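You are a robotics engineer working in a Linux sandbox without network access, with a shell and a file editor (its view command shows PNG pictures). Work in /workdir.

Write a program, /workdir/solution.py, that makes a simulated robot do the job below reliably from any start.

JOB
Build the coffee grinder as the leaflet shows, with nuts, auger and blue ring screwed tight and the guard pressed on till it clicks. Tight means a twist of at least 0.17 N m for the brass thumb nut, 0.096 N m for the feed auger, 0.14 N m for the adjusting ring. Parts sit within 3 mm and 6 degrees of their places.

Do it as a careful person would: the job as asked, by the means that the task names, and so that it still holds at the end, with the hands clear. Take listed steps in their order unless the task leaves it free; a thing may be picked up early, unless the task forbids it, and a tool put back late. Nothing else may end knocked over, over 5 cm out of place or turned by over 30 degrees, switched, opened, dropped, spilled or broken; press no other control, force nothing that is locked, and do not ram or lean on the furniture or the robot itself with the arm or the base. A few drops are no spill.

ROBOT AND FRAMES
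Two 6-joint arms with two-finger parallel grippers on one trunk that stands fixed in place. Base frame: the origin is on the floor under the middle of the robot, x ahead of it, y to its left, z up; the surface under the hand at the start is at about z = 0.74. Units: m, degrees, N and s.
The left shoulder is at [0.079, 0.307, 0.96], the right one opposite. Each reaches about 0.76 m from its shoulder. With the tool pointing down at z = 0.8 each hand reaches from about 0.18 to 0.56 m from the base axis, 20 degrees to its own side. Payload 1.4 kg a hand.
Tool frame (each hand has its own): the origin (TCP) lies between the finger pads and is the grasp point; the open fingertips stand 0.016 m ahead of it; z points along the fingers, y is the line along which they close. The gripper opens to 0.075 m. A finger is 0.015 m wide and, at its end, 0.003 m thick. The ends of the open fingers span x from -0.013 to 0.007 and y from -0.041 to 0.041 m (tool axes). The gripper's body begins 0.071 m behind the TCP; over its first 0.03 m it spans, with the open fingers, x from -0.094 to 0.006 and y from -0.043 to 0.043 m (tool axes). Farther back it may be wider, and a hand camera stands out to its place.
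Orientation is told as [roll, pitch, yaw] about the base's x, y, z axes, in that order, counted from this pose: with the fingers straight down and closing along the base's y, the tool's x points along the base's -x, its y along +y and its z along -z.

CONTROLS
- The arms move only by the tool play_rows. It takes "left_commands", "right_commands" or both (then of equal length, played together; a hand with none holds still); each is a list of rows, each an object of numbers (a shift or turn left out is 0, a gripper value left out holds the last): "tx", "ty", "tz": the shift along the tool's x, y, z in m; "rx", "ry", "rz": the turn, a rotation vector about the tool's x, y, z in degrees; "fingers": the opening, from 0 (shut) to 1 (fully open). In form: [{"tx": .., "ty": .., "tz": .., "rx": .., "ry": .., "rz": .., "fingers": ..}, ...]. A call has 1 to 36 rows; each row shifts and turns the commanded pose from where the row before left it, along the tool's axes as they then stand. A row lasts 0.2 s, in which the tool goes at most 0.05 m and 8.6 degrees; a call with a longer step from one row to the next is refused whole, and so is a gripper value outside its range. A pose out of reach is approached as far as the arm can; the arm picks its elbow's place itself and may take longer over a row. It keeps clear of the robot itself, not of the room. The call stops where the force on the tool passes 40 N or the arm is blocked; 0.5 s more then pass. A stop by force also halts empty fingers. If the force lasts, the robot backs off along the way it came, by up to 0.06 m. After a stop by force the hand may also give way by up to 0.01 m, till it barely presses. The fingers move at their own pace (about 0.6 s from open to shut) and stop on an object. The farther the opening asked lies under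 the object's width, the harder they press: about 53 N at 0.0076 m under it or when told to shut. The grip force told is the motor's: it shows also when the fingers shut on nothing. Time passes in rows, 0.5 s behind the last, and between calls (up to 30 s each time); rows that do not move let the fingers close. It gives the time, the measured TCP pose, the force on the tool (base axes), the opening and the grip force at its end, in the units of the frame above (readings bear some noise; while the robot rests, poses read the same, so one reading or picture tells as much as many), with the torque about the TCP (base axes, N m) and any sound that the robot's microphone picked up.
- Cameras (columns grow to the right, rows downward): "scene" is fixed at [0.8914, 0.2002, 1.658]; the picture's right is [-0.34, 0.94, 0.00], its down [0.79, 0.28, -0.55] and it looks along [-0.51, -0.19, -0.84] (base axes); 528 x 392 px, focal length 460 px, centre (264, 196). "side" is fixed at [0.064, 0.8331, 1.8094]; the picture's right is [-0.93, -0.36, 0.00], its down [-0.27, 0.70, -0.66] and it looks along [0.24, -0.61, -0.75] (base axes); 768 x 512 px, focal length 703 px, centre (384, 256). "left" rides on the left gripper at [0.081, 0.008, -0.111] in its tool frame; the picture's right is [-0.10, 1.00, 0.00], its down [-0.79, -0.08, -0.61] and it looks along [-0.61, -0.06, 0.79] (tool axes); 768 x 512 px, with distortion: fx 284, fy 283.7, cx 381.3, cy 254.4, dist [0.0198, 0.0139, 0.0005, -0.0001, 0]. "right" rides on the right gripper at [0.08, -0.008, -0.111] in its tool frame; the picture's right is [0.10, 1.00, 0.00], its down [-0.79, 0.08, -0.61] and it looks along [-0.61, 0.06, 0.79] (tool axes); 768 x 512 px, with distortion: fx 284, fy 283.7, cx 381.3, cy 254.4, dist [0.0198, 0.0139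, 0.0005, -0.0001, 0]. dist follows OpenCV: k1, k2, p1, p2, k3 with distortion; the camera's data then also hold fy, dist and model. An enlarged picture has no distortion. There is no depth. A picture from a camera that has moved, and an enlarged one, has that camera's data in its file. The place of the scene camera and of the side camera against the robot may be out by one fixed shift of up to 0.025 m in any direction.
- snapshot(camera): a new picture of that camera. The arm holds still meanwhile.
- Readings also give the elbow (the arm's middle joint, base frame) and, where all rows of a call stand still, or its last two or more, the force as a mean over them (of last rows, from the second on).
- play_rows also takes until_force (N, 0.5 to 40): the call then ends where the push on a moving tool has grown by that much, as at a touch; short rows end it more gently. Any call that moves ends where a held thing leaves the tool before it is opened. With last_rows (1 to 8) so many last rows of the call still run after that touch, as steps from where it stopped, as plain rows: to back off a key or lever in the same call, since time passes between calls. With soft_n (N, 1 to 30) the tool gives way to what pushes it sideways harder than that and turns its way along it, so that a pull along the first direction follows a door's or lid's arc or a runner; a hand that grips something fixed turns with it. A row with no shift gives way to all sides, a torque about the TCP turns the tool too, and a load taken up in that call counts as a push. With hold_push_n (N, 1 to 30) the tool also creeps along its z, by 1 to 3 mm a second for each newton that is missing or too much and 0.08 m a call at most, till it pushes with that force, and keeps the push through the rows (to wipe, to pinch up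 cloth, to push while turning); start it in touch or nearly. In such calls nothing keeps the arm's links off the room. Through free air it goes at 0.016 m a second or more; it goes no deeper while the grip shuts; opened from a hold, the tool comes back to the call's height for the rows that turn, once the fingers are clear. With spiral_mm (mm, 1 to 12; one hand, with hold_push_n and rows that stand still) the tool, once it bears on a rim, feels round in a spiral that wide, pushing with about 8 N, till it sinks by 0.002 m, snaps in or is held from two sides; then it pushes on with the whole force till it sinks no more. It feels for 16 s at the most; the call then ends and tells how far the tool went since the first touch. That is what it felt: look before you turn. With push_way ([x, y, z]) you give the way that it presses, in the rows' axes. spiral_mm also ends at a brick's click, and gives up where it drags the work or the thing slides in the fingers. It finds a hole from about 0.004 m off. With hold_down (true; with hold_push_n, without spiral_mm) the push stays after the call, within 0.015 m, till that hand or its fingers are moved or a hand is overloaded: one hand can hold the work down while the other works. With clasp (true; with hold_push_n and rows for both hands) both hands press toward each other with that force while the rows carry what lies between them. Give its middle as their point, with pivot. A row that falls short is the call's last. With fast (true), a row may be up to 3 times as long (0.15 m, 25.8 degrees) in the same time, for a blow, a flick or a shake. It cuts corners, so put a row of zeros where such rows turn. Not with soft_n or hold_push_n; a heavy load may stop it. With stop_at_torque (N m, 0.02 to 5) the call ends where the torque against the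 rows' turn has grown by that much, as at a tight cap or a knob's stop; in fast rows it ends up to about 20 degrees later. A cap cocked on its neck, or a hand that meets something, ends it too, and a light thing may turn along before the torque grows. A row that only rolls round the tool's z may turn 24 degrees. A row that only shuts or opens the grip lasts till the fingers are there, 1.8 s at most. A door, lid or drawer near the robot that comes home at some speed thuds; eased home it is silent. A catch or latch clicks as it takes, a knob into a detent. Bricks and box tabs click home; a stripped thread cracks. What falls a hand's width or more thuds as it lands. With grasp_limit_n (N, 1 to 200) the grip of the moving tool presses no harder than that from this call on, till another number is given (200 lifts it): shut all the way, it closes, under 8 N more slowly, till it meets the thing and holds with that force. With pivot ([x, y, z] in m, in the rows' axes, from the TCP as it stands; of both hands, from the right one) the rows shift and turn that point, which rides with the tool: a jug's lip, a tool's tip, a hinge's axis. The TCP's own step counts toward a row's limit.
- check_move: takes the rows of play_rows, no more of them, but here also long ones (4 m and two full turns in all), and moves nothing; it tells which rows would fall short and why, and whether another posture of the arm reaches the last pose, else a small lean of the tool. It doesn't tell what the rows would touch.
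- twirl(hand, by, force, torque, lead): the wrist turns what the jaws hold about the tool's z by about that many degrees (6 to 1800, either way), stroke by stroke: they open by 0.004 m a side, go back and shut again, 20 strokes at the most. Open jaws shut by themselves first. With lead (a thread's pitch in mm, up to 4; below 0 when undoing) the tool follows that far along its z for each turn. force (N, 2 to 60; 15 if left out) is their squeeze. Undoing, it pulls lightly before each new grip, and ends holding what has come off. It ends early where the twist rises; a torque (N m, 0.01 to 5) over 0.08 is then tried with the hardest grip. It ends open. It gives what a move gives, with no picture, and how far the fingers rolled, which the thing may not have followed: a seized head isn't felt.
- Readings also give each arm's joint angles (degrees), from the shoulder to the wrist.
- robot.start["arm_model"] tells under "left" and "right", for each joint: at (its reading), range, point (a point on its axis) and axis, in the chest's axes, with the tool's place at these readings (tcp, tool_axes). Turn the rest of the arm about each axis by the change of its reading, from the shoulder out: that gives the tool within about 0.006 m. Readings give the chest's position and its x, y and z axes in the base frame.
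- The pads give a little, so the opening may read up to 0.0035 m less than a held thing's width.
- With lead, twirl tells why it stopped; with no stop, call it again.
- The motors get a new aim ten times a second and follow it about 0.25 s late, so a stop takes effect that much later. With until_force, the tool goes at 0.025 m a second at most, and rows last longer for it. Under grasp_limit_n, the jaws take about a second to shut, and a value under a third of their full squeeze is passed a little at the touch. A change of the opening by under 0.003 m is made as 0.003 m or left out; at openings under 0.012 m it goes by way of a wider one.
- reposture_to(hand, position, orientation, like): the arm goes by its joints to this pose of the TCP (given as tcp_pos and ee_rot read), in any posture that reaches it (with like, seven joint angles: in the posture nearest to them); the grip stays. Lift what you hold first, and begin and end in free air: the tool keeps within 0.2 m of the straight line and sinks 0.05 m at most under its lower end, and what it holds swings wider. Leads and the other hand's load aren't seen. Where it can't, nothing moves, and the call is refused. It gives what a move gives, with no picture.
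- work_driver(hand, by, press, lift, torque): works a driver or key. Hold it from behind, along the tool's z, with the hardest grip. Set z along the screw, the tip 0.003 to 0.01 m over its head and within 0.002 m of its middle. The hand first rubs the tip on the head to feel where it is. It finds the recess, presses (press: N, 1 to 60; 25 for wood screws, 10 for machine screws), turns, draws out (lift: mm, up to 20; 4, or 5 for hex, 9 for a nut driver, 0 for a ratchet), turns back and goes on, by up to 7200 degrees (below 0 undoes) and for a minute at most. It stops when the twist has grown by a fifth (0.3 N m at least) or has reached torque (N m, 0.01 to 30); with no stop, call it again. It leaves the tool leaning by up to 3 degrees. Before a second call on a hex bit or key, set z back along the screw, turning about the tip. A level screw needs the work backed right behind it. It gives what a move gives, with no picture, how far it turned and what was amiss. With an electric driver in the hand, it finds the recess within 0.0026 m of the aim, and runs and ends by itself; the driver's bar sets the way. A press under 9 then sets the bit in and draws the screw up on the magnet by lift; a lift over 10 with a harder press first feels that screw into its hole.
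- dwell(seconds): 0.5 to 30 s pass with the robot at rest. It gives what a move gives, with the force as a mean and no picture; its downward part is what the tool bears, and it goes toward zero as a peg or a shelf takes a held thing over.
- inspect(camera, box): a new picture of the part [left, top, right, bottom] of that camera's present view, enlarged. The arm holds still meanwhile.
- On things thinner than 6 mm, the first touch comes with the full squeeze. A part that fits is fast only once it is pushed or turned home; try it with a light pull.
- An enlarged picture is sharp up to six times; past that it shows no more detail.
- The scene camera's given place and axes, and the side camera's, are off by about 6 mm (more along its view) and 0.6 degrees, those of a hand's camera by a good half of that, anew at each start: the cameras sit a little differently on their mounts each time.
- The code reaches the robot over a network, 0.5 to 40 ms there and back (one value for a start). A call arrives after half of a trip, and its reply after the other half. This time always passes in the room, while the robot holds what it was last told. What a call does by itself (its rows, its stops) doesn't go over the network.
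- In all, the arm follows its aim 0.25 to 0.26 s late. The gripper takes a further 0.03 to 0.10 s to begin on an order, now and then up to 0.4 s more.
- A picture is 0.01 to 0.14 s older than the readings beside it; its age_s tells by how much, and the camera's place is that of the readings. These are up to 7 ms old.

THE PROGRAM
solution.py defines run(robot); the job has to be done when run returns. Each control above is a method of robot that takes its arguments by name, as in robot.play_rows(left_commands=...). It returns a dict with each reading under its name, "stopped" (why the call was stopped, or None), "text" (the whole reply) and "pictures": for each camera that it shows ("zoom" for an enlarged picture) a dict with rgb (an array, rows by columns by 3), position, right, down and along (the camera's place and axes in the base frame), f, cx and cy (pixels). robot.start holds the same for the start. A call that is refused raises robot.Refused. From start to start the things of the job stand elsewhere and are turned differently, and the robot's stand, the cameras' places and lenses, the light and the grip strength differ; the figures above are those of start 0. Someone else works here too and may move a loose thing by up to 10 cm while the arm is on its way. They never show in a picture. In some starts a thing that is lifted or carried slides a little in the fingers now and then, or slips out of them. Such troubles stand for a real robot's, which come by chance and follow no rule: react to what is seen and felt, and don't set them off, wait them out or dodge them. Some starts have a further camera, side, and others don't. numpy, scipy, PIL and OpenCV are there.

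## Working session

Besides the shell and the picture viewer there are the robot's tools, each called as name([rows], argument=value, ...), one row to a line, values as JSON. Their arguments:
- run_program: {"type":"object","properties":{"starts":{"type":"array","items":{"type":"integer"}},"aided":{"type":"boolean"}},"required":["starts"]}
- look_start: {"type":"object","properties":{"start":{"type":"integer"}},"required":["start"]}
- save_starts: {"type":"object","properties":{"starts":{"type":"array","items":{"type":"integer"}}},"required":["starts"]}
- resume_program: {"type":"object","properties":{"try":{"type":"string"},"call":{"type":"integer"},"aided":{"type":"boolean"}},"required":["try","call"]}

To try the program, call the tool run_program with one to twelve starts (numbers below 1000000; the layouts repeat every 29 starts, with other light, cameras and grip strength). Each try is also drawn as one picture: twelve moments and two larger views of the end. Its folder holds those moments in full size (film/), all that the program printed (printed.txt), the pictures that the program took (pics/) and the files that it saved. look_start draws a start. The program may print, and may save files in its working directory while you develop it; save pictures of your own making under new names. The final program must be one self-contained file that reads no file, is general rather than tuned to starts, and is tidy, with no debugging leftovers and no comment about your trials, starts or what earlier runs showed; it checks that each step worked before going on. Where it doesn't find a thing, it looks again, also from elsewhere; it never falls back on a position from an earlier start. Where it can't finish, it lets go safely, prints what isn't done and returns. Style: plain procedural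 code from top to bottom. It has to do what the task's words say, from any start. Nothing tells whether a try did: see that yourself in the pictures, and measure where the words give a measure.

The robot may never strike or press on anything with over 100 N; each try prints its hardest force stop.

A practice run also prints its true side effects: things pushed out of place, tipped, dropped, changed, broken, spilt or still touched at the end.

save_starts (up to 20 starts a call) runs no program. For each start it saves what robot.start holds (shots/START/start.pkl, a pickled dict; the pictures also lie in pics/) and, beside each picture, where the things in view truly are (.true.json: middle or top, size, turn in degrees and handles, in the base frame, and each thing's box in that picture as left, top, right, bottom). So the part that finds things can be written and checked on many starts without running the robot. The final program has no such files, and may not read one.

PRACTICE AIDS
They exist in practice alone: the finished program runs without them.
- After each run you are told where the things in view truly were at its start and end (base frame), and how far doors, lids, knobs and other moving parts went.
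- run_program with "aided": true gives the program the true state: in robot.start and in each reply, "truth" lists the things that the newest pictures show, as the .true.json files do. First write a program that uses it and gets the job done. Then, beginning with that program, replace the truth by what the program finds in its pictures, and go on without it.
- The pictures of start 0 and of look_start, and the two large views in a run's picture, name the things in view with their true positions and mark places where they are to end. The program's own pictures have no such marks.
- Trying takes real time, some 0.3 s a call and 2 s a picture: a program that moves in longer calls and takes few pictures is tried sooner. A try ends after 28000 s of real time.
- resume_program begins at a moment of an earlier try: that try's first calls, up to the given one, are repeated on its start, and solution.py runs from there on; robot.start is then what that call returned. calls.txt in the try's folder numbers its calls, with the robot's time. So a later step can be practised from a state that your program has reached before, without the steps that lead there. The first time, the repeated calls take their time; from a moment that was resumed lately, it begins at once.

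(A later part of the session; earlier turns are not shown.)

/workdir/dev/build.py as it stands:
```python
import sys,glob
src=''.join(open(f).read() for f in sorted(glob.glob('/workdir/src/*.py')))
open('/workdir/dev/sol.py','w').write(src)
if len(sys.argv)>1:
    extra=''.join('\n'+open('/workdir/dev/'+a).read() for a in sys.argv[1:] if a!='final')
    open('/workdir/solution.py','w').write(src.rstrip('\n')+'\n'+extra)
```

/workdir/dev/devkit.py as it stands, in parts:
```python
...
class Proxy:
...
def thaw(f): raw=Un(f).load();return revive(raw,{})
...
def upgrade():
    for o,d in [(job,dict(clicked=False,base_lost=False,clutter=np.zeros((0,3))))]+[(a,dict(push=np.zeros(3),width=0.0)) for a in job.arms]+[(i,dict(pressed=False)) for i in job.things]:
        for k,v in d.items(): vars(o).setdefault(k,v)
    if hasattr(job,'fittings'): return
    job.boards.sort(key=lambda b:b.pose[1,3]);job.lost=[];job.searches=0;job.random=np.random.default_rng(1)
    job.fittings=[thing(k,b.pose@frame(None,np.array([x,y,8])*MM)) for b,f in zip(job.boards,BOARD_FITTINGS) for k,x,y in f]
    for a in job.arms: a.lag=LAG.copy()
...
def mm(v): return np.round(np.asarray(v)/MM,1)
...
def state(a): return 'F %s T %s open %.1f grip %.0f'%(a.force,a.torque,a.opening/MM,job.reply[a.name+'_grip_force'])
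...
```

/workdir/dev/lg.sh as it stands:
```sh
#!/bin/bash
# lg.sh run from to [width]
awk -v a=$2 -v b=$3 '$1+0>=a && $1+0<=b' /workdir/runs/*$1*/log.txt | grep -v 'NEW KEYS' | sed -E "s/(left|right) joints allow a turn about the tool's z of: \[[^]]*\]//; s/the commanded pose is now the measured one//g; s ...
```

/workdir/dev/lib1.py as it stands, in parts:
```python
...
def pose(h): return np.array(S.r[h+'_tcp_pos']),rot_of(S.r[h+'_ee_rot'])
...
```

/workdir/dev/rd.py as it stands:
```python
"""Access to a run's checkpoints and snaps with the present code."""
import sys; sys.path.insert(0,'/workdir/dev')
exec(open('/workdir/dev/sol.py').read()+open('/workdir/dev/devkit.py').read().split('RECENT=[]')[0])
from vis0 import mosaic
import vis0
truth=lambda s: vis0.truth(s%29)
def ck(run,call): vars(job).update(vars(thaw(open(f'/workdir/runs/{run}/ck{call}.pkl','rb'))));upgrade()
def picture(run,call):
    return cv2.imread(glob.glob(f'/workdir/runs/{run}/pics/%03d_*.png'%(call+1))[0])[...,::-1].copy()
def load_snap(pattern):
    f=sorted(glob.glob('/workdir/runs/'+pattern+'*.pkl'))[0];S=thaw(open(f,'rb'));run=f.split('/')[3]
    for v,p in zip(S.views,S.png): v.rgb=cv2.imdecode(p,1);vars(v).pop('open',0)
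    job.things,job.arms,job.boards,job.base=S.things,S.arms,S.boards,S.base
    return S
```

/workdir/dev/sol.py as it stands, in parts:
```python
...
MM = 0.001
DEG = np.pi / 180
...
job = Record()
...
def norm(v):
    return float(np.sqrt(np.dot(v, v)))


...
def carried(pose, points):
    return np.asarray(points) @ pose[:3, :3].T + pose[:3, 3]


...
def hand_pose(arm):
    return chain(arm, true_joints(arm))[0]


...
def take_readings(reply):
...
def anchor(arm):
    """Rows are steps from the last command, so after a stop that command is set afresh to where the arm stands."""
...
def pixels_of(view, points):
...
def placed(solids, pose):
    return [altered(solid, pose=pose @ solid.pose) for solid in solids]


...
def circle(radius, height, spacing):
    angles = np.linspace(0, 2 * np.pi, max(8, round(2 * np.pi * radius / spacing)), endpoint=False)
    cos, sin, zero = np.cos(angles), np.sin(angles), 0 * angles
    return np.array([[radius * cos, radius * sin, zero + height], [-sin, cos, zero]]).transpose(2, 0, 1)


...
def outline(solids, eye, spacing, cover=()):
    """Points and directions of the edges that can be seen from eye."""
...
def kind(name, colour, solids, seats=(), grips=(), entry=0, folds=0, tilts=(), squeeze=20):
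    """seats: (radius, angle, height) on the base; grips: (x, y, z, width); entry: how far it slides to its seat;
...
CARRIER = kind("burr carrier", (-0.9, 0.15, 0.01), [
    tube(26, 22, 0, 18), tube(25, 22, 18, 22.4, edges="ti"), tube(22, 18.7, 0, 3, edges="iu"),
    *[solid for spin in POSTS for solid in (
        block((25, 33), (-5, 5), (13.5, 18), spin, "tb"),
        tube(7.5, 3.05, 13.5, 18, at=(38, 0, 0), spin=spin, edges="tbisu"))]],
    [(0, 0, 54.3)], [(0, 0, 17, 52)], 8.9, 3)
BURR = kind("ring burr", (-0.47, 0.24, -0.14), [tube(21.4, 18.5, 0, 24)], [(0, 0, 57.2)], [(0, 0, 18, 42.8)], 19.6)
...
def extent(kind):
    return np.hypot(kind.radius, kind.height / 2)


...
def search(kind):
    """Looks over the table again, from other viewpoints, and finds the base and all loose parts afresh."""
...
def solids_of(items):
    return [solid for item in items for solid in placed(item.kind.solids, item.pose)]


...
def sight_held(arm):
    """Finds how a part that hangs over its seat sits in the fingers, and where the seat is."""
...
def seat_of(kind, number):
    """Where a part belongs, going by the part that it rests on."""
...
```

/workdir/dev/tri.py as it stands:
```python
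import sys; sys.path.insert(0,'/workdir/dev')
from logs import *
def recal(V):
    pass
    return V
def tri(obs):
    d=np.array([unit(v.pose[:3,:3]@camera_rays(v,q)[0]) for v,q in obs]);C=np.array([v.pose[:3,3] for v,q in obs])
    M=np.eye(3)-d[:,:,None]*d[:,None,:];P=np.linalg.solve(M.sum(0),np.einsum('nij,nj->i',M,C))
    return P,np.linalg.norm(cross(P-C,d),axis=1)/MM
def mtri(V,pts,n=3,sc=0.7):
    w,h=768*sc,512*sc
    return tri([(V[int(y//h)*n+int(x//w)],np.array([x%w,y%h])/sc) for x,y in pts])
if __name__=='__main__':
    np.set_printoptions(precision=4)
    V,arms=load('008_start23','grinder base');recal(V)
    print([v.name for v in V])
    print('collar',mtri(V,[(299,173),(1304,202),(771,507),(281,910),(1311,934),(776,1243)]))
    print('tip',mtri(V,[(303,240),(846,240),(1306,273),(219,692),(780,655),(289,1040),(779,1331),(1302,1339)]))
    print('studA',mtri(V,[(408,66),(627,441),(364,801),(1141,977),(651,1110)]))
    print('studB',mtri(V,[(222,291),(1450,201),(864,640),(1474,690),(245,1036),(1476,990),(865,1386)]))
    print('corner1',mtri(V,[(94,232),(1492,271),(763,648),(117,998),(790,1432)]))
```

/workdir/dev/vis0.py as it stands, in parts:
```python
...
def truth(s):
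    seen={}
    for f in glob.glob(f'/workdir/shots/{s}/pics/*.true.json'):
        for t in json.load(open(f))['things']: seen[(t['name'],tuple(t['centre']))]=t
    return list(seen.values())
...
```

View /workdir/pics/v.png

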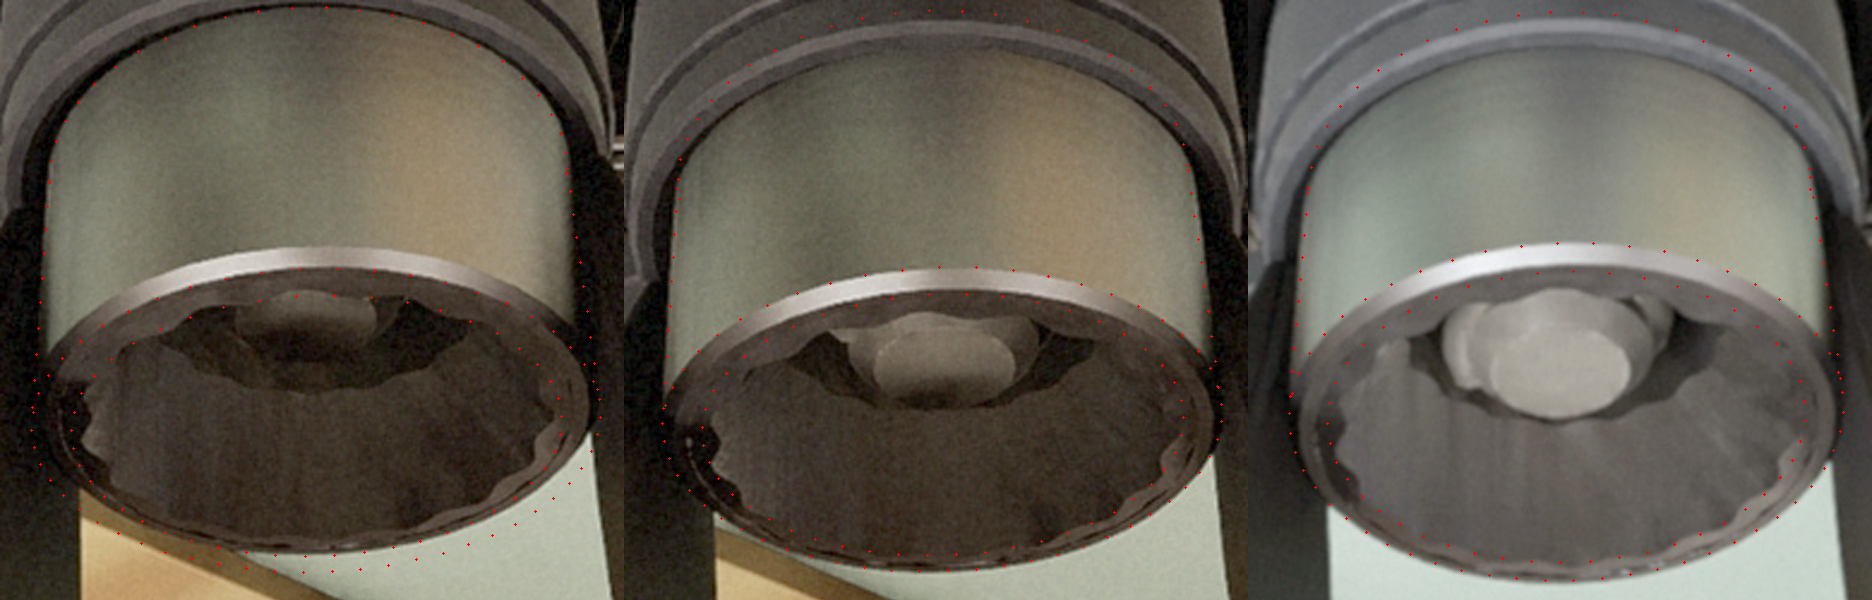

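```bash
cd /workdir; python3 - <<'E'
import re,glob,collections
D=collections.defaultdict(list)
for f in sorted(glob.glob('runs/025_*/log.txt')):
    s=f.split('start')[1][:2];cur=None
    for l in open(f):
        if ' take ' in l:
            k=re.search(r'take (.*?) [lr] c',l).group(1);first=None
        m=re.search(r' held ([0-9.]+) .*grasp change \[(.*?)\] \[(.*?)\]',l)
        if m and first is None: first=(m.group(1),[float(x) for x in m.group(2).split()],[float(x) for x in m.group(3).split()])
        m=re.search(r'entered True \[(.*?)\]',l)
        if m: D[k].append('%s s%s d(%.1f %.1f %.0f°) e(%s)'%(s,first[0][1:],first[1][0],first[1][2],first[2][1],' '.join(m.group(1).split()[:2])))
for k,v in D.items(): print(k,' | '.join(v))
E
sed -n '/def shape_fit/,/^def [a-z]*(/p' dev/meas.py | head -50
```

```text
drive gear 58 s.51 d(-0.8 1.4 -1°) e(-1.1 0.7) | 60 s.42 d(0.0 4.3 0°) e(0.2 0.4) | 61 s.47 d(-0.3 0.1 -0°) e(-0.8 0.5) | 64 s.50 d(-1.2 1.2 -3°) e(-0.4 0.5) | 65 s.51 d(-0.6 0.9 -0°) e(-0.5 0.4) | 67 s.44 d(-1.2 1.0 0°) e(-0.3 0.2) | 71 s.45 d(-1.6 1.0 -1°) e(-0.8 0.5) | 74 s.46 d(-1.2 1.3 0°) e(-0.9 0.8) | 79 s.51 d(-2.1 1.6 -0°) e(-0.8 0.6) | 82 s.54 d(-0.6 1.4 -0°) e(-0.1 0.2)
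grinding chamber 58 s.64 d(-0.3 0.6 -0°) e(-1.3 0.8) | 60 s.55 d(-3.7 0.9 -0°) e(-0.1 0.2) | 61 s.57 d(-0.6 -1.0 -1°) e(-0.5 0.7) | 64 s.31 d(-0.2 -2.0 1°) e(-0.7 0.3) | 65 s.54 d(-0.4 0.1 -0°) e(-0.4 0.8) | 67 s.65 d(-0.3 -0.5 -0°) e(-0.3 -0.1) | 71 s.61 d(-0.8 1.1 -1°) e(-2. 0.9) | 74 s.58 d(-1.2 0.0 -1°) e(-0.3 0.7) | 79 s.60 d(-1.0 -0.0 -1°) e(-1.2 0.3) | 82 s.58 d(-0.9 -0.3 -1°) e(-0.7 0.6)
brass thumb nut 58 s.56 d(-1.9 1.8 3°) e(-0.5 -0.7) | 58 s.50 d(-1.9 2.0 3°) e(0.5 -1.2) | 60 s.52 d(-1.8 0.9 3°) e(-0.3 0.4) | 61 s.51 d(-1.4 1.9 4°) e(-0.7 -0.9) | 61 s.52 d(0.2 0.0 5°) e(-1.1 1.5) | 64 s.52 d(-2.3 1.7 3°) e(-0.5 -0.1) | 64 s.57 d(-1.5 0.7 4°) e(-0.3 -0.4) | 65 s.47 d(-0.9 1.1 4°) e(-0.1 -0.5) | 65 s.57 d(-1.9 0.7 3°) e(0.2 0.) | 67 s.45 d(-0.8 0.6 1°) e(-0.1 -0.) | 67 s.50 d(0.4 -0.7 4°) e(-1. 0.9) | 74 s.41 d(0.9 0.9 2°) e(0.4 -0.4) | 74 s.55 d(-0.6 1.2 4°) e(-0.9 0.1) | 79 s.45 d(-1.5 0.8 4°) e(-0.2 0.7) | 82 s.46 d(-0.3 0.4 -1°) e(-0.7 -0.5) | 82 s.54 d(-0.3 0.2 4°) e(-0.8 -1.)
felt washer 58 s.66 d(0.7 -1.7 3°) e(-0.3 1.) | 61 s.60 d(-0.4 -0.5 2°) e(-0.7 0.4) | 64 s.70 d(-0.8 -0.7 2°) e(0.1 -0.1) | 65 s.67 d(0.3 -0.4 2°) e(-0.1 1.) | 67 s.70 d(-0.3 -0.7 1°) e(-1. 0.8) | 74 s.63 d(-0.5 0.5 1°) e(0. 0.5) | 82 s.63 d(-0.6 -0.2 -0°) e(-0.3 0.4)
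paddle wheel 58 s.63 d(0.8 -1.7 1°) e(-0. -0.2) | 61 s.69 d(0.1 -1.4 2°) e(-0.9 0.8) | 64 s.67 d(-0.0 -1.7 1°) e(-0.1 0.3) | 65 s.64 d(0.5 -1.6 2°) e(-0.5 -0.3) | 67 s.69 d(-0.8 -1.2 0°) e(-1.2 0.9) | 74 s.65 d(-0.2 -0.9 1°) e(-0.6 0.5) | 82 s.60 d(-0.1 -0.7 1°) e(0.2 0.2)
cone burr 58 s.43 d(-0.3 0.9 1°) e(-0.2 -0.2) | 61 s.42 d(-1.9 1.9 -1°) e(-0.6 0.8) | 64 s.40 d(-1.1 1.9 1°) e(-0.1 0.2) | 65 s.38 d(-1.2 2.3 2°) e(-0.1 0.2) | 67 s.44 d(-2.4 3.4 -2°) e(-1.4 0.7) | 74 s.35 d(1.6 -4.7 -0°) e(-7.8 4.2)
feed auger 58 s.54 d(0.2 -0.1 1°) e(0.4 0.3) | 61 s.47 d(-0.5 0.3 1°) e(0. -0.) | 64 s.53 d(-0.1 0.1 1°) e(0.6 -0.3) | 65 s.61 d(-0.9 -0.0 1°) e(0.2 0.2) | 67 s.53 d(-0.8 0.7 -1°) e(-1.4 0.3) | 74 s.63 d(-1.0 1.2 -0°) e(-0.7 -0.3)
short spring 58 s.52 d(-0.9 0.4 -1°) e(-0.9 1.3) | 58 s.55 d(2.1 -3.0 -0°) e(0.2 -0.2) | 58 s.51 d(0.6 -1.1 -3°) e(-0.2 -0.8) | 61 s.46 d(0.8 -0.6 1°) e(0.1 0.7) | 61 s.58 d(-0.2 -1.4 2°) e(-0.5 -0.3) | 64 s.58 d(-0.7 0.7 1°) e(-0.5 0.) | 64 s.47 d(0.0 -1.9 1°) e(-1.1 0.1) | 64 s.60 d(-0.3 -1.5 2°) e(-0.7 1.) | 65 s.54 d(0.4 -0.2 1°) e(-0.5 0.9) | 65 s.43 d(-0.4 -1.6 -0°) e(1.2 1.8) | 65 s.54 d(1.1 -0.9 3°) e(-0.5 -0.4) | 67 s.64 d(-3.0 2.7 -1°) e(-0.5 -0.) | 67 s.57 d(-2.4 3.0 1°) e(-0.8 0.) | 74 s.48 d(-0.0 -0.3 3°) e(-2.7 0.1) | 74 s.60 d(0.2 -2.4 0°) e(-0.3 -0.5) | 74 s.57 d(-0.6 -0.4 -1°) e(0.2 1.2)
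burr carrier 58 s.66 d(-0.8 0.7 -0°) e(0.1 -0.7) | 64 s.64 d(1.1 -1.2 0°) e(-0.8 -1.5) | 65 s.65 d(-1.1 -0.0 -0°) e(-0.3 -0.6) | 74 s.65 d(-0.6 -0.6 0°) e(-0.5 0.8)
ring burr 58 s.65 d(-0.7 -2.3 0°) e(-0.2 0.2) | 64 s.64 d(-0.5 -2.3 1°) e(-0.1 0.1) | 65 s.63 d(-1.2 -1.5 0°) e(-0.3 0.) | 74 s.62 d(-0.9 -2.8 1°) e(-0.2 0.3)
adjusting ring 58 s.67 d(-0.3 -0.2 0°) e(0.2 -0.3) | 64 s.66 d(-0.2 0.1 0°) e(-0.1 -0.) | 65 s.66 d(-0.6 -0.3 0°) e(0.3 -0.5) | 74 s.59 d(-0.3 -0.2 0°) e(0.1 0.2)
hopper gasket 58 s.29 d(0.4 4.7 -3°) e(-0.8 -1.1) | 64 s.32 d(-0.3 4.4 -7°) e(-2. -1.5) | 65 s.31 d(-0.6 0.7 1°) e(-0.5 -0.8) | 74 s.28 d(-0.5 0.7 1°) e(-0.9 0.6)
finger guard 58 s.50 d(-1.5 2.1 -1°) e(-0.6 0.1) | 64 s.51 d(-1.6 3.0 0°) e(-1. -0.8) | 65 s.47 d(-0.4 2.8 -1°) e(-0.5 -0.3) | 74 s.50 d(-1.8 2.9 0°) e(-0.2 0.2)
def shape_fit(make,P,V,pose,radius,grains=(0.6,0.35,0.25),sig=1.5,cover=(),tilt=2.0,verbose=True):
    """make(Record of params in mm)->solids; refines params, pose and per-view shifts"""
    names=list(P);x=np.array([P[n] for n in names],float);x0=x.copy();mk=lambda x:make(Record(**dict(zip(names,x))))
    sh=np.zeros((len(V),2));pose0=pose
    for g in grains:
        parts=[patch(v,pose[:3,3],radius,g*MM) for v in V];n=len(x);size=n+6+2*len(V)
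        for w in (3,2,1.3,1):
            prior=np.r_[np.full(n,sig),[10*MM]*3,[tilt*DEG]*2,20*DEG,np.full(2*len(V),0.6*MM)]**-2.
            N=np.diag(prior);b=-prior*np.r_[x-x0,-pose_error(pose0,pose),sh.ravel()];S=mk(x);sc=[]
            Sk=[mk(x+1e-4*np.eye(n)[j]) for j in range(n)]
            for k,p in enumerate(parts):
                if p is None: continue
                eye=carried(inverse(pose),p.pose[:3,3]);E=all_edges(S,eye,4.07*g*MM)
                steps=np.cumsum(np.linspace(0.6,4.5,40))*MM
                ok=clearance([*S,*cover],E[:,:1]+unit(eye-E[:,:1])*steps[:,None]).min(1)>-0.2*MM
                lev=E[ok,0]@pose[:3,:3].T;pts=lev+pose[:3,3]+p.pose[:3,:2]@sh[k]
                px,nr=projected_edges(p,pts,E[ok,1]@pose[:3,:3].T);off,c=nearest_edges(p,px,nr,w);c=c*(sample(p.free,px[None])[0]>0)
                loc=(pts-p.pose[:3,3])@p.pose[:3,:3];sl=np.column_stack([nr,-(nr*loc[:,:2]).sum(1)/loc[:,2]])*p.f/loc[:,2:];way=sl@p.pose[:3,:3].T
                J=np.zeros((len(way),size));J[:,n:n+3]=way;J[:,n+3:n+6]=cross(lev,way);J[:,n+6+2*k:n+8+2*k]=sl[:,:2]
                for j in range(n):
                    E2=all_edges(Sk[j],eye,4.07*g*MM)
                    if len(E2)==len(E): J[:,j]=(((E2-E)[ok,0]@pose[:3,:3].T)*way).sum(1)/1e-4
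                wt=c/(1+(off/w)**2)**2/(2*w)**2;N+=J.T*wt@J;b+=J.T@(wt*off);sc.append(c*np.exp(-.5*off**2))
            d=np.linalg.solve(N,b);x=x+d[:n];pose=shifted(turned(pose,d[n+3:n+6],pose[:3,3]),d[n:n+3]);sh+=d[n+6:].reshape(-1,2)
    sd=np.sqrt(np.diag(np.linalg.inv(N)))
    if verbose: print('score %.2f'%np.concatenate(sc).mean(),'shift rms %.2f'%(sh.std()/MM),'axis',pose[:3,2]/DEG,'z %.1f'%(pose[2,3]/MM),'\n ',' '.join('%s=%.2f(%.2f)'%t for t in zip(names,x,sd)))
    return mk(x),Record(pose=pose,shifts=dict(enumerate(sh)))
```

```bash
cd /workdir; dev/lg.sh 025_start65 867 903 170; dev/lg.sh 025_start65 986 1012 170
```

```text
867 seated burr carrier h -0.1 sc 0.67 [0.48 0.47] [0.2 0.5 0.4] tilt 0.3 spin 120.0 | TRUE [-1.1 9.4] z 55-78 tilt 0 yaw 0
867 CHECKPOINT burr carrier cpu 241
871 study ring burr 0.49 moved [-0.6 -1.7 -0.2] at [582.6 369.9 757.7] tilt 0
871 take ring burr l c2.5 [l19 r0 y0]->[l19 r0 y2] stop 11 w43 g[ 6. 0 25.] to [407 18 824]
876 settle 0 moves from [ 0.5 -0.6 0.8] to 0.6 [ 0.5 -0.6 0.8] [-0.04 -0.21 -0.08]
877 settle 0 moves from [ 1.2 -0.5 -0.1] to 0.6 [ 1.2 -0.5 -0.1] [-0.04 -0.26 -0.08]
878 shut F [0.8 0.8 1. ] T [ 0 0.05 -0.04] open 42.6 grip 17
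885 held 0.63 views [0.58 0.56] grasp change [-1.3 -0.1 -1.7] [-0.16 0.18 0.1 ] base [ 2.8 -0.2 -0.6] tilt 0.2 spin 0.0
887 settle 1 moves from [ 3.1 -3.5 3.5] to 0.8 [ 0.6 -0.6 1.8] [ 0.29 -0.26 -1.04]
890 sink 10.2 went [-2. 1.6 -4.3] F [-1.1 0.4 4.4] T [0.08 0.03 0.01] open 42.6 grip 18
893 held 0.54 views [0.61 0.56] grasp change [-0.4 -0.1 0 ] [ 0.25 -0.44 -0.16] base [-0.2 -0.7 -0.3] tilt 0.2 spin -0.2
893 entered False [-0.3 0.7 19.3] entry 19.6
896 held 0.59 views [0.53 0.56] grasp change [-0.2 -0.1 0.8] [ 0.05 0.44 -0.02] base [ 1.2 0.9 -0.1] tilt 0.2 spin 0.0
900 settle 3 moves from [ 2. -0.9 0.3] to 0.5 [ 0.5 -0.3 1.1] [-0.27 0.23 0.84]
903 sink 10.9 went [-2.3 1.9 -5.2] F [-1.5 1.1 4.2] T [-0.07 0.08 -0.01] open 42.6 grip 17
986 study ring burr 0.54 moved [-1. -0.5 -2.6] at [581.3 369.6 757.4] tilt 0
986 take ring burr l c2.6 [l20 r0 y20]->[l19 r0 y2] stop 11 w43 g[ 6. 0 25.] to [407 15 823]
991 settle 0 moves from [-0.2 0.7 0 ] to 0.5 [-0.2 0.7 0 ] [ 0.14 -0.01 0.12]
995 settle 3 moves from [-1.3 0.5 -2.4] to 0.8 [-1.4 -0.4 0.3] [-0.25 0.5 0.47]
996 shut F [-0.2 0.1 0.2] T [0.02 0.02 0.01] open 42.6 grip 16
1001 held 0.63 views [0.57 0.56] grasp change [-1.2 -0.1 -1.5] [ 0.05 0.17 -0.15] base [ 0.3 0.3 -0.3] tilt 0.6 spin -0.1
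1006 settle 5 moves from [ 3.8 -2.5 -3.9] to 0.5 [0.1 0 1. ] [-0.37 -0.39 0.42]
1009 sink 11.0 went [-1.9 1.4 -7.4] F [-0.1 1.2 1.8] T [-0.03 0.04 -0.03] open 42.6 grip 16
1012 held 0.56 views [0.61 0.59] grasp change [ 0.5 -0.2 1.7] [ 0.22 0.24 -0.19] base [-0.2 -0.3 0.1] tilt 0.2 spin 0.0
1012 entered True [-0.3 0 14.7] entry 19.6
```

```bash
cd /workdir
cat >> dev/devkit.py <<'E'
def restore_snap(robot,run,ck,call):
    vars(job).update(vars(thaw(open(f'/workdir/runs/{run}/ck{ck}.pkl','rb'))));job.robot=Proxy(robot,call)
    S=thaw(open(glob.glob(f'/workdir/runs/{run}/ov/%03d_*.pkl'%call)[0],'rb'))
    job.things,job.arms,job.boards,job.base=S.things,S.arms,S.boards,S.base;upgrade();take_readings(robot.start)
E
cat > dev/x8.py <<'E'
def run(robot):
    restore_snap(robot,'025_start65',867,893)
    arm=job.arms[1];seat=seat_of(BURR,0)
    off=lambda:mm((hand_pose(arm)@arm.held.grasp-seat)[:3,3])
    print(off(),state(arm),job.reply['clock'])
    r=job.robot.play_rows(left_commands=[{'tx':0}]*2,hold_push_n=4,spiral_mm=3,push_way=(-hand_pose(arm)[2,:3]).tolist())
    take_readings(r);print([l for l in r['text'].split('\n') if not l.startswith(('left_','right_','chest'))])
    print(off(),state(arm),job.reply['clock'],(arm.aim-arm.joints)/DEG)
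    anchor(arm);print(off(),state(arm),job.reply['clock'])
    sight_held(arm);seat=seat_of(BURR,0);print(off())
E
python3 dev/build.py devkit.py x8.py; sed -n '890,895p' runs/025_start65/calls.txt | cut -c1-150
```

```text
890 1405.6 s play_rows
891 1406.7 s play_rows
892 1406.8 s inspect
893 1406.8 s inspect
894 1410.7 s play_rows
895 1410.8 s inspect
```

resume_program(try="025_start65", call=893)

```text
start 65: the program ran to its end; ended at 1426 s after 4 calls; force stops 0; side effects: gr carrier is still touched; gr burr is still touched; picture: runs/027_start65/film.png
truly, at the start (base frame, m): grinder base middle [0.51, 0.004, 0.779], turned -91.0 degrees; drive gear middle [0.375, 0.235, 0.757], turned 126.0 degrees; grinding chamber middle [0.572, 0.24, 0.772], turned -90.0 degrees; felt washer middle [0.481, 0.18, 0.757], turned -90.0 degrees; paddle wheel middle [0.471, 0.26, 0.759], turned -90.0 degrees; cone burr middle [0.476, 0.145, 0.757], turned 55.0 degrees; short spring middle [0.381, -0.391, 0.755], turned -153.0 degrees; short spring middle [0.394, -0.144, 0.755], turned 177.0 degrees; short spring middle [0.336, -0.197, 0.747], turned -16.0 degrees; burr carrier middle [0.586, -0.2, 0.759], turned -90.0 degrees; ring burr middle [0.584, 0.365, 0.76], turned 50.0 degrees; hopper gasket middle [0.466, -0.29, 0.753], turned -90.0 degrees; brass thumb nut middle [0.457, -0.394, 0.755], turned -123.0 degrees; brass thumb nut middle [0.339, -0.262, 0.751], turned 132.0 degrees; feed auger middle [0.442, 0.421, 0.751], turned 144.0 degrees; adjusting ring middle [0.466, -0.195, 0.756], turned -90.0 degrees
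truly, at the end (base frame, m): grinder base middle [0.406, 0.011, 0.779], turned -78.0 degrees; drive gear middle [0.406, 0.011, 0.767], turned 97.0 degrees; grinding chamber middle [0.401, 0.01, 0.792], turned -78.0 degrees; felt washer middle [0.406, 0.011, 0.778], turned -53.0 degrees; paddle wheel middle [0.406, 0.011, 0.785], turned -122.0 degrees; cone burr middle [0.406, 0.011, 0.798], turned 64.0 degrees; short spring middle [0.38, 0.039, 0.801], turned -49.0 degrees; short spring middle [0.443, 0.019, 0.801], turned -168.0 degrees; short spring middle [0.394, -0.024, 0.801], turned 21.0 degrees; burr carrier middle [0.415, 0.014, 0.807], turned -79.0 degrees; ring burr middle [0.405, 0.013, 0.828], turned 7.0 degrees; hopper gasket middle [0.466, -0.29, 0.753], turned -90.0 degrees; brass thumb nut middle [0.391, 0.078, 0.779], turned -92.0 degrees; brass thumb nut middle [0.42, -0.055, 0.779], turned -177.0 degrees; feed auger middle [0.406, 0.011, 0.818], turned 31.0 degrees; adjusting ring middle [0.466, -0.195, 0.756], turned -90.0 degrees
[-0.1  0.5 19.4] F [0.3 0.8 1. ] T [ 0.02 -0.05  0.  ] open 42.6 grip 17 1406.8
['clock: 1424.7', "left joints allow a turn about the tool's z of: [120.0, -120.0]", 'the left tool went since the first touch: [-0.0001, 0.0001, 0.0]']
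[ 0.3  0.3 18.9] F [-1.   0.2  2.7] T [ 0.06 -0.06  0.01] open 42.6 grip 17 1424.7 [ 0.16  2.   -4.26  4.75  0.22  0.65]
[ 0.7  0.  19.6] F [ 0.3 -1.3  2.8] T [0.08 0.01 0.02] open 42.6 grip 17 1425.5
[ 0.1  0.3 19.4]
```

```bash
cd /workdir/dev; cat > t_q2.py <<'E'
exec(open('rd.py').read())
ims=[]
S=load_snap('027_start65/ov/')
for v in S.views:
    c=pixels_of(v,S.pose[:3,3]).astype(int)
    raw=(255*(v.rgb/255.)**0.55).astype(np.uint8)
    h=150 if v is S.views[0] else 125;k=460/h
    lo=np.maximum(c-h,0);im=cv2.resize(raw[lo[1]:lo[1]+2*h,lo[0]:lo[0]+2*h],None,fx=k,fy=k,interpolation=cv2.INTER_CUBIC)
    own=placed(S.item.kind.solids,S.pose);car=solids_of([i for i in job.things if i.kind is CARRIER])
    for sol,cov,col in ((own,car,(255,0,0)),(car,own,(0,255,255))):
        p,w=outline(sol,v.pose[:3,3],2.5*MM,cov)
        for q in pixels_of(v,p): cv2.circle(im,tuple(np.int32((q-lo+.5)*k)),2,col,-1)
    ims.append(im)
cv2.imwrite('/workdir/pics/v.png',np.hstack([i[:min(len(j) for j in ims)] for i in ims])[...,::-1])
E
python3 t_q2.py
```

```text
(no output)
```

View /workdir/pics/v.png

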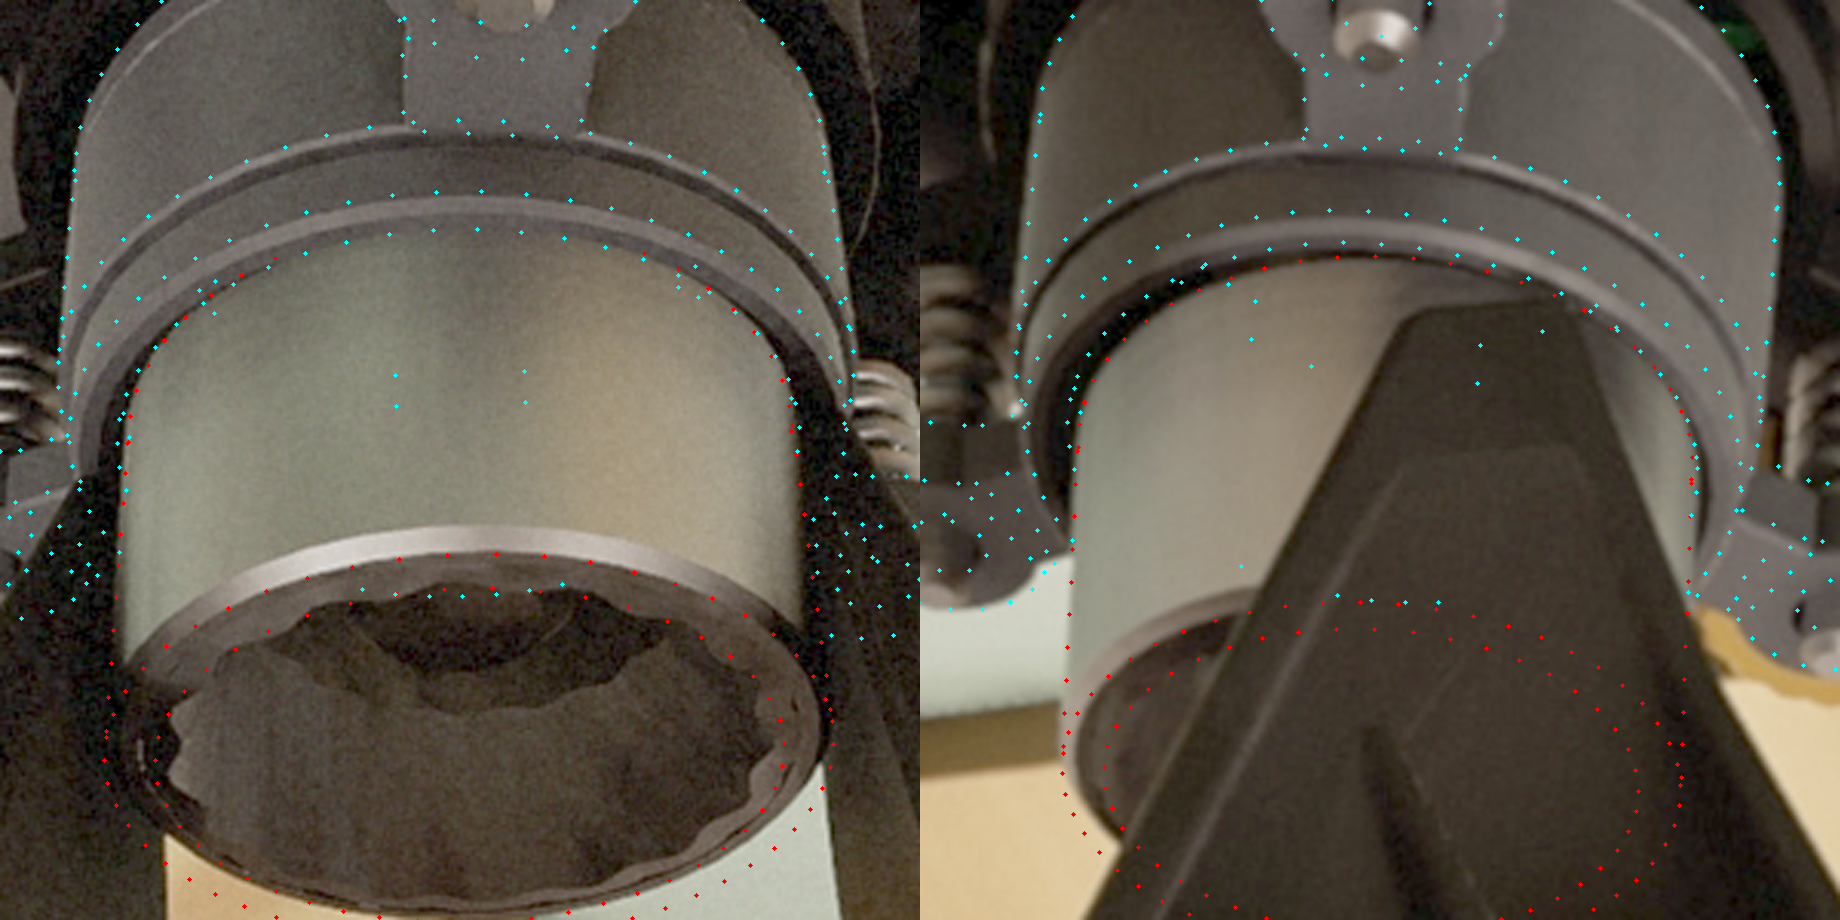

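```bash
cd /workdir/dev; sed -n '1,200p' meas.py | grep -n "^def \|^exec\|^import" ; sed -n '/def all_edges/,/^def shape/p' meas.py; cat > t_hv.py <<'E'
exec(open('rd.py').read())
def hovers(name):
    out=[]
    for f in sorted(glob.glob('/workdir/runs/025_*/log.txt')):
        run=f.split('/')[3];want=False
        for l in open(f):
            if ' take ' in l: want=name in l
            if want and ' held ' in l and 'grasp' in l: out.append(run+'/ov/%03d_held'%int(l.split()[0]));want=False
    return out
def crop(S,k,size=460,solids=None,pose=None,shift=(0,0),gamma=0.6):
    v=S.views[k];kind=S.item.kind;pose=S.pose if pose is None else pose;mid=carried(pose,kind.middle)
    c=pixels_of(v,mid).astype(int);h=int(1.15*extent(kind)*v.f/norm(mid-v.pose[:3,3]));z=size/2/h
    raw=cv2.copyMakeBorder((255*(v.rgb/255.)**gamma).astype(np.uint8),300,300,300,300,0);lo=c-h
    im=cv2.resize(raw[lo[1]+300:lo[1]+300+2*h,lo[0]+300:lo[0]+300+2*h],(size,size),interpolation=cv2.INTER_CUBIC)
    p,w=outline(placed(solids or kind.solids,pose),v.pose[:3,3],extent(kind)/9)
    for q in pixels_of(v,p+v.pose[:3,:2]@shift): cv2.circle(im,tuple(np.int32((q-lo+.5)*z)),1,(255,0,0),-1)
    return im
if __name__=='__main__':
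    rows=[]
    for name in sys.argv[1:]:
        H=hovers(name);S=[load_snap(h) for h in (H[0],H[-1])]
        rows.append(np.hstack([crop(s,k) for s in S for k in (0,1)]))
    cv2.imwrite('/workdir/pics/v.png',np.vstack(rows)[...,::-1])
E
python3 t_hv.py 'ring burr' 'nut' 'cone'
```

```text
2:def prep(V):
6:def aligned(V,f):
11:def overlay(v,solids,pose,gamma=0.7,spacing=0.8*MM,cover=(),im=None,col=(255,0,0),r=1):
16:def crop(v,im,centre,radius,size=360):
19:def lathe(V,pose,rmax,z0,z1,grain=0.15*MM,res=0.1):
38:def rectify(v,pose,z,ext,res=0.2,gamma=0.6):
46:def brute(solids,V,c,radius,rot=None,span=24,step=6):
55:def icp(fn,x,sig,parts,windows=(5,4,3,2,2,1.5,1.5,1,1,1),eps=1e-2):
70:def seg(a,b,n):
72:def all_edges(solids,eye,spacing):
77:def shape_fit(make,P,V,pose,radius,grains=(0.6,0.35,0.25),sig=1.5,cover=(),tilt=2.0,verbose=True):
def all_edges(solids,eye,spacing):
    out=[]
    for s in solids:
        e=solid_edges(s,(eye-s.pose[:3,3])@s.pose[:3,:3],spacing)@s.pose[:3,:3].T;e[:,0]+=s.pose[:3,3];out.append(e)
    return np.concatenate(out)
def shape_fit(make,P,V,pose,radius,grains=(0.6,0.35,0.25),sig=1.5,cover=(),tilt=2.0,verbose=True):
```

View /workdir/pics/v.png

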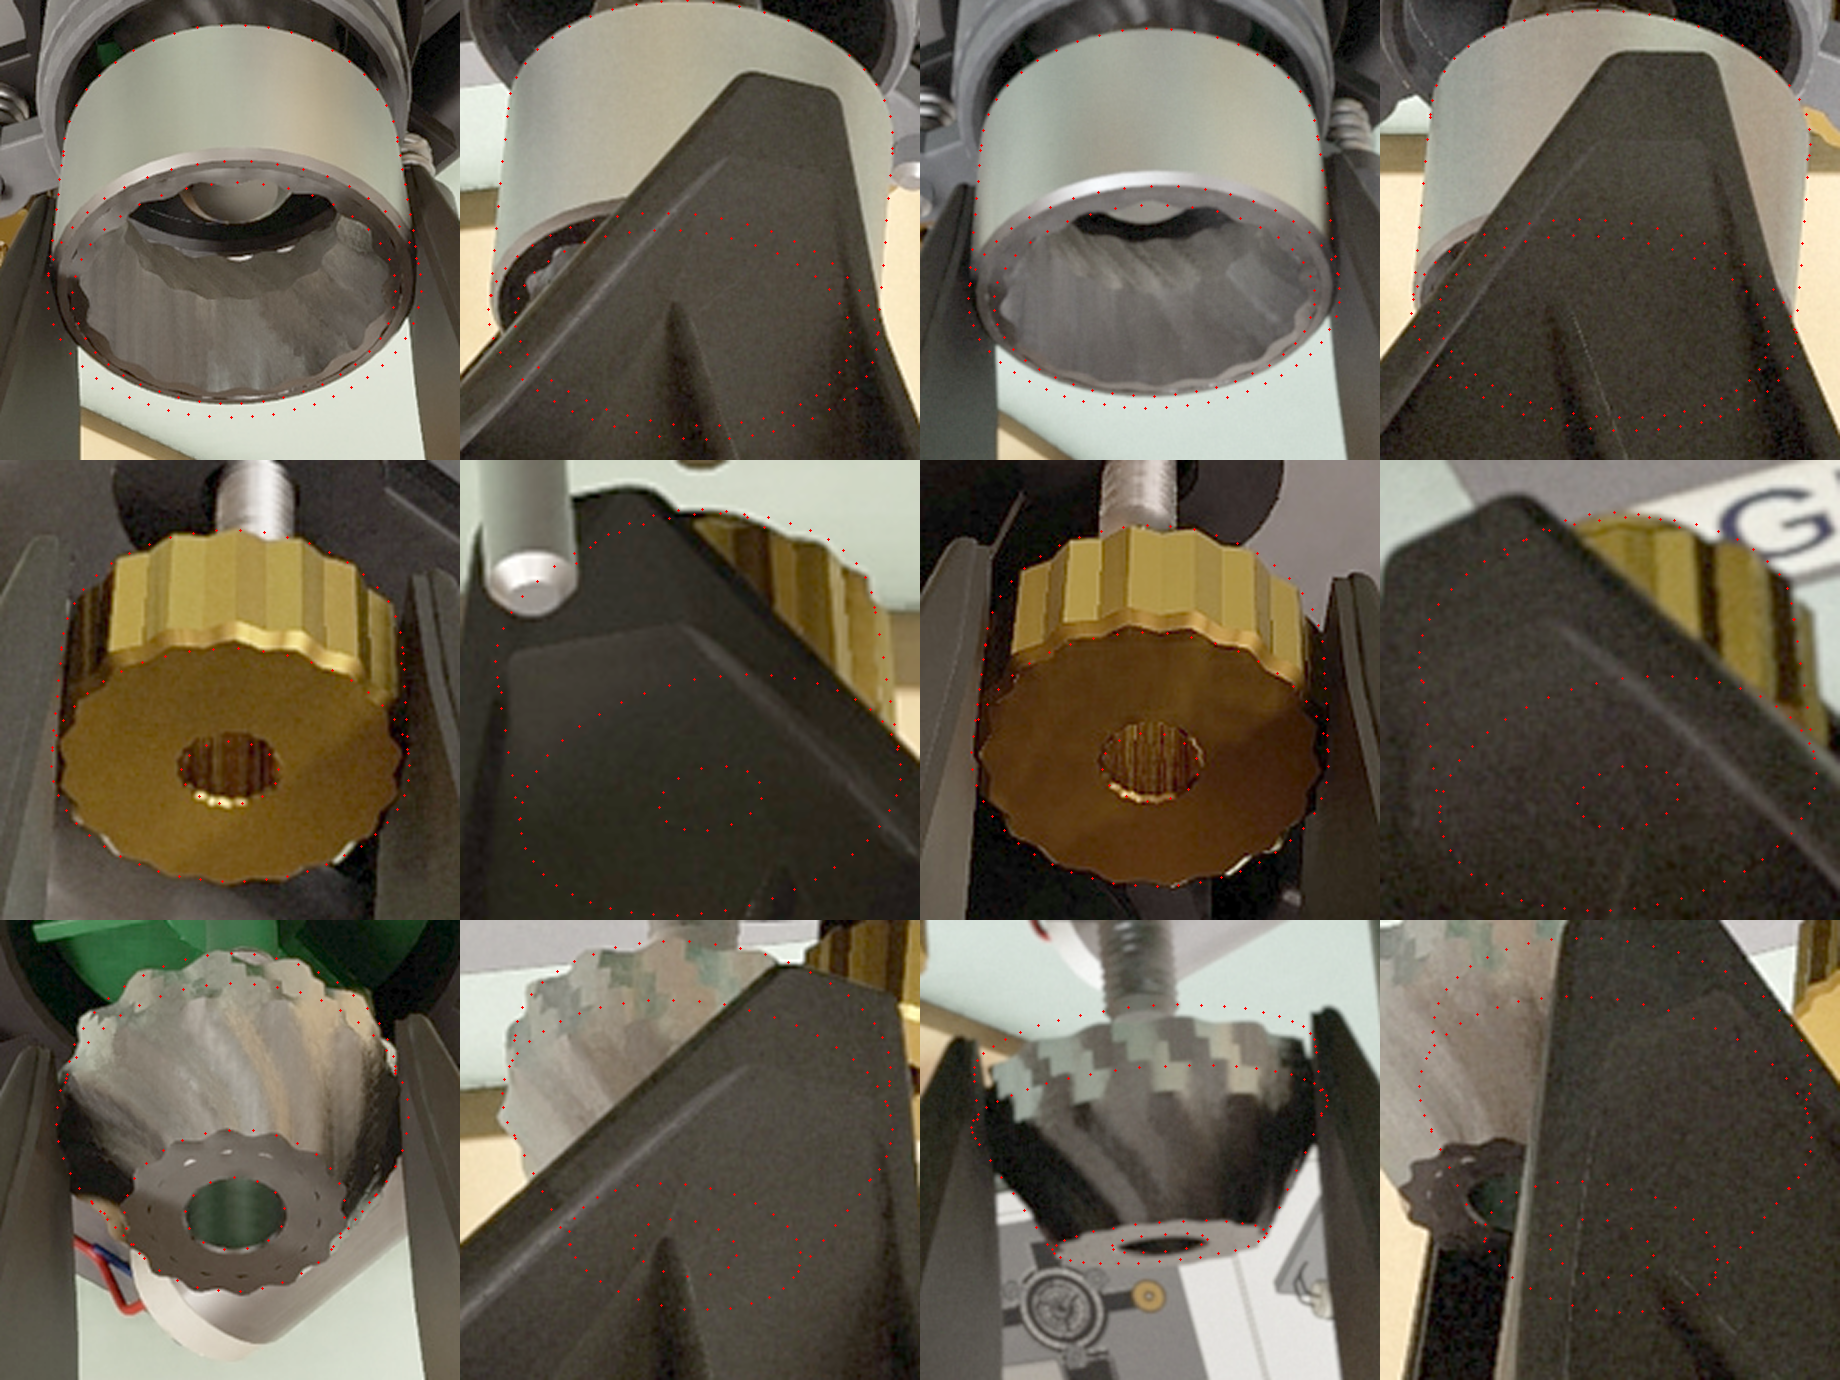

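```bash
cd /workdir/dev; python3 - <<'E'
import vis0
for t in vis0.truth(23): print(t['name'],t['size'],t.get('foot_top_z'))
E
python3 t_hv.py 'gear' 'spring' 'auger' 'gasket'
```

```text
grinder base [0.19, 0.14, 0.078] [0.74, 0.818]
drive gear [0.061, 0.061, 0.019] [0.748, 0.767]
grinding chamber [0.158, 0.099, 0.049] [0.748, 0.797]
felt washer [0.03, 0.03, 0.005] [0.755, 0.76]
paddle wheel [0.05, 0.05, 0.008] [0.755, 0.763]
cone burr [0.034, 0.034, 0.018] [0.748, 0.765]
short spring [0.01, 0.01, 0.014] [0.74, 0.754]
short spring [0.01, 0.01, 0.014] [0.748, 0.762]
short spring [0.01, 0.01, 0.014] [0.748, 0.762]
burr carrier [0.08, 0.072, 0.023] [0.748, 0.771]
ring burr [0.043, 0.043, 0.024] [0.748, 0.772]
hopper gasket [0.049, 0.049, 0.01] [0.748, 0.758]
brass thumb nut [0.025, 0.025, 0.015] [0.748, 0.763]
brass thumb nut [0.025, 0.025, 0.015] [0.748, 0.763]
feed auger [0.019, 0.019, 0.022] [0.74, 0.762]
adjusting ring [0.06, 0.06, 0.016] [0.748, 0.764]
```

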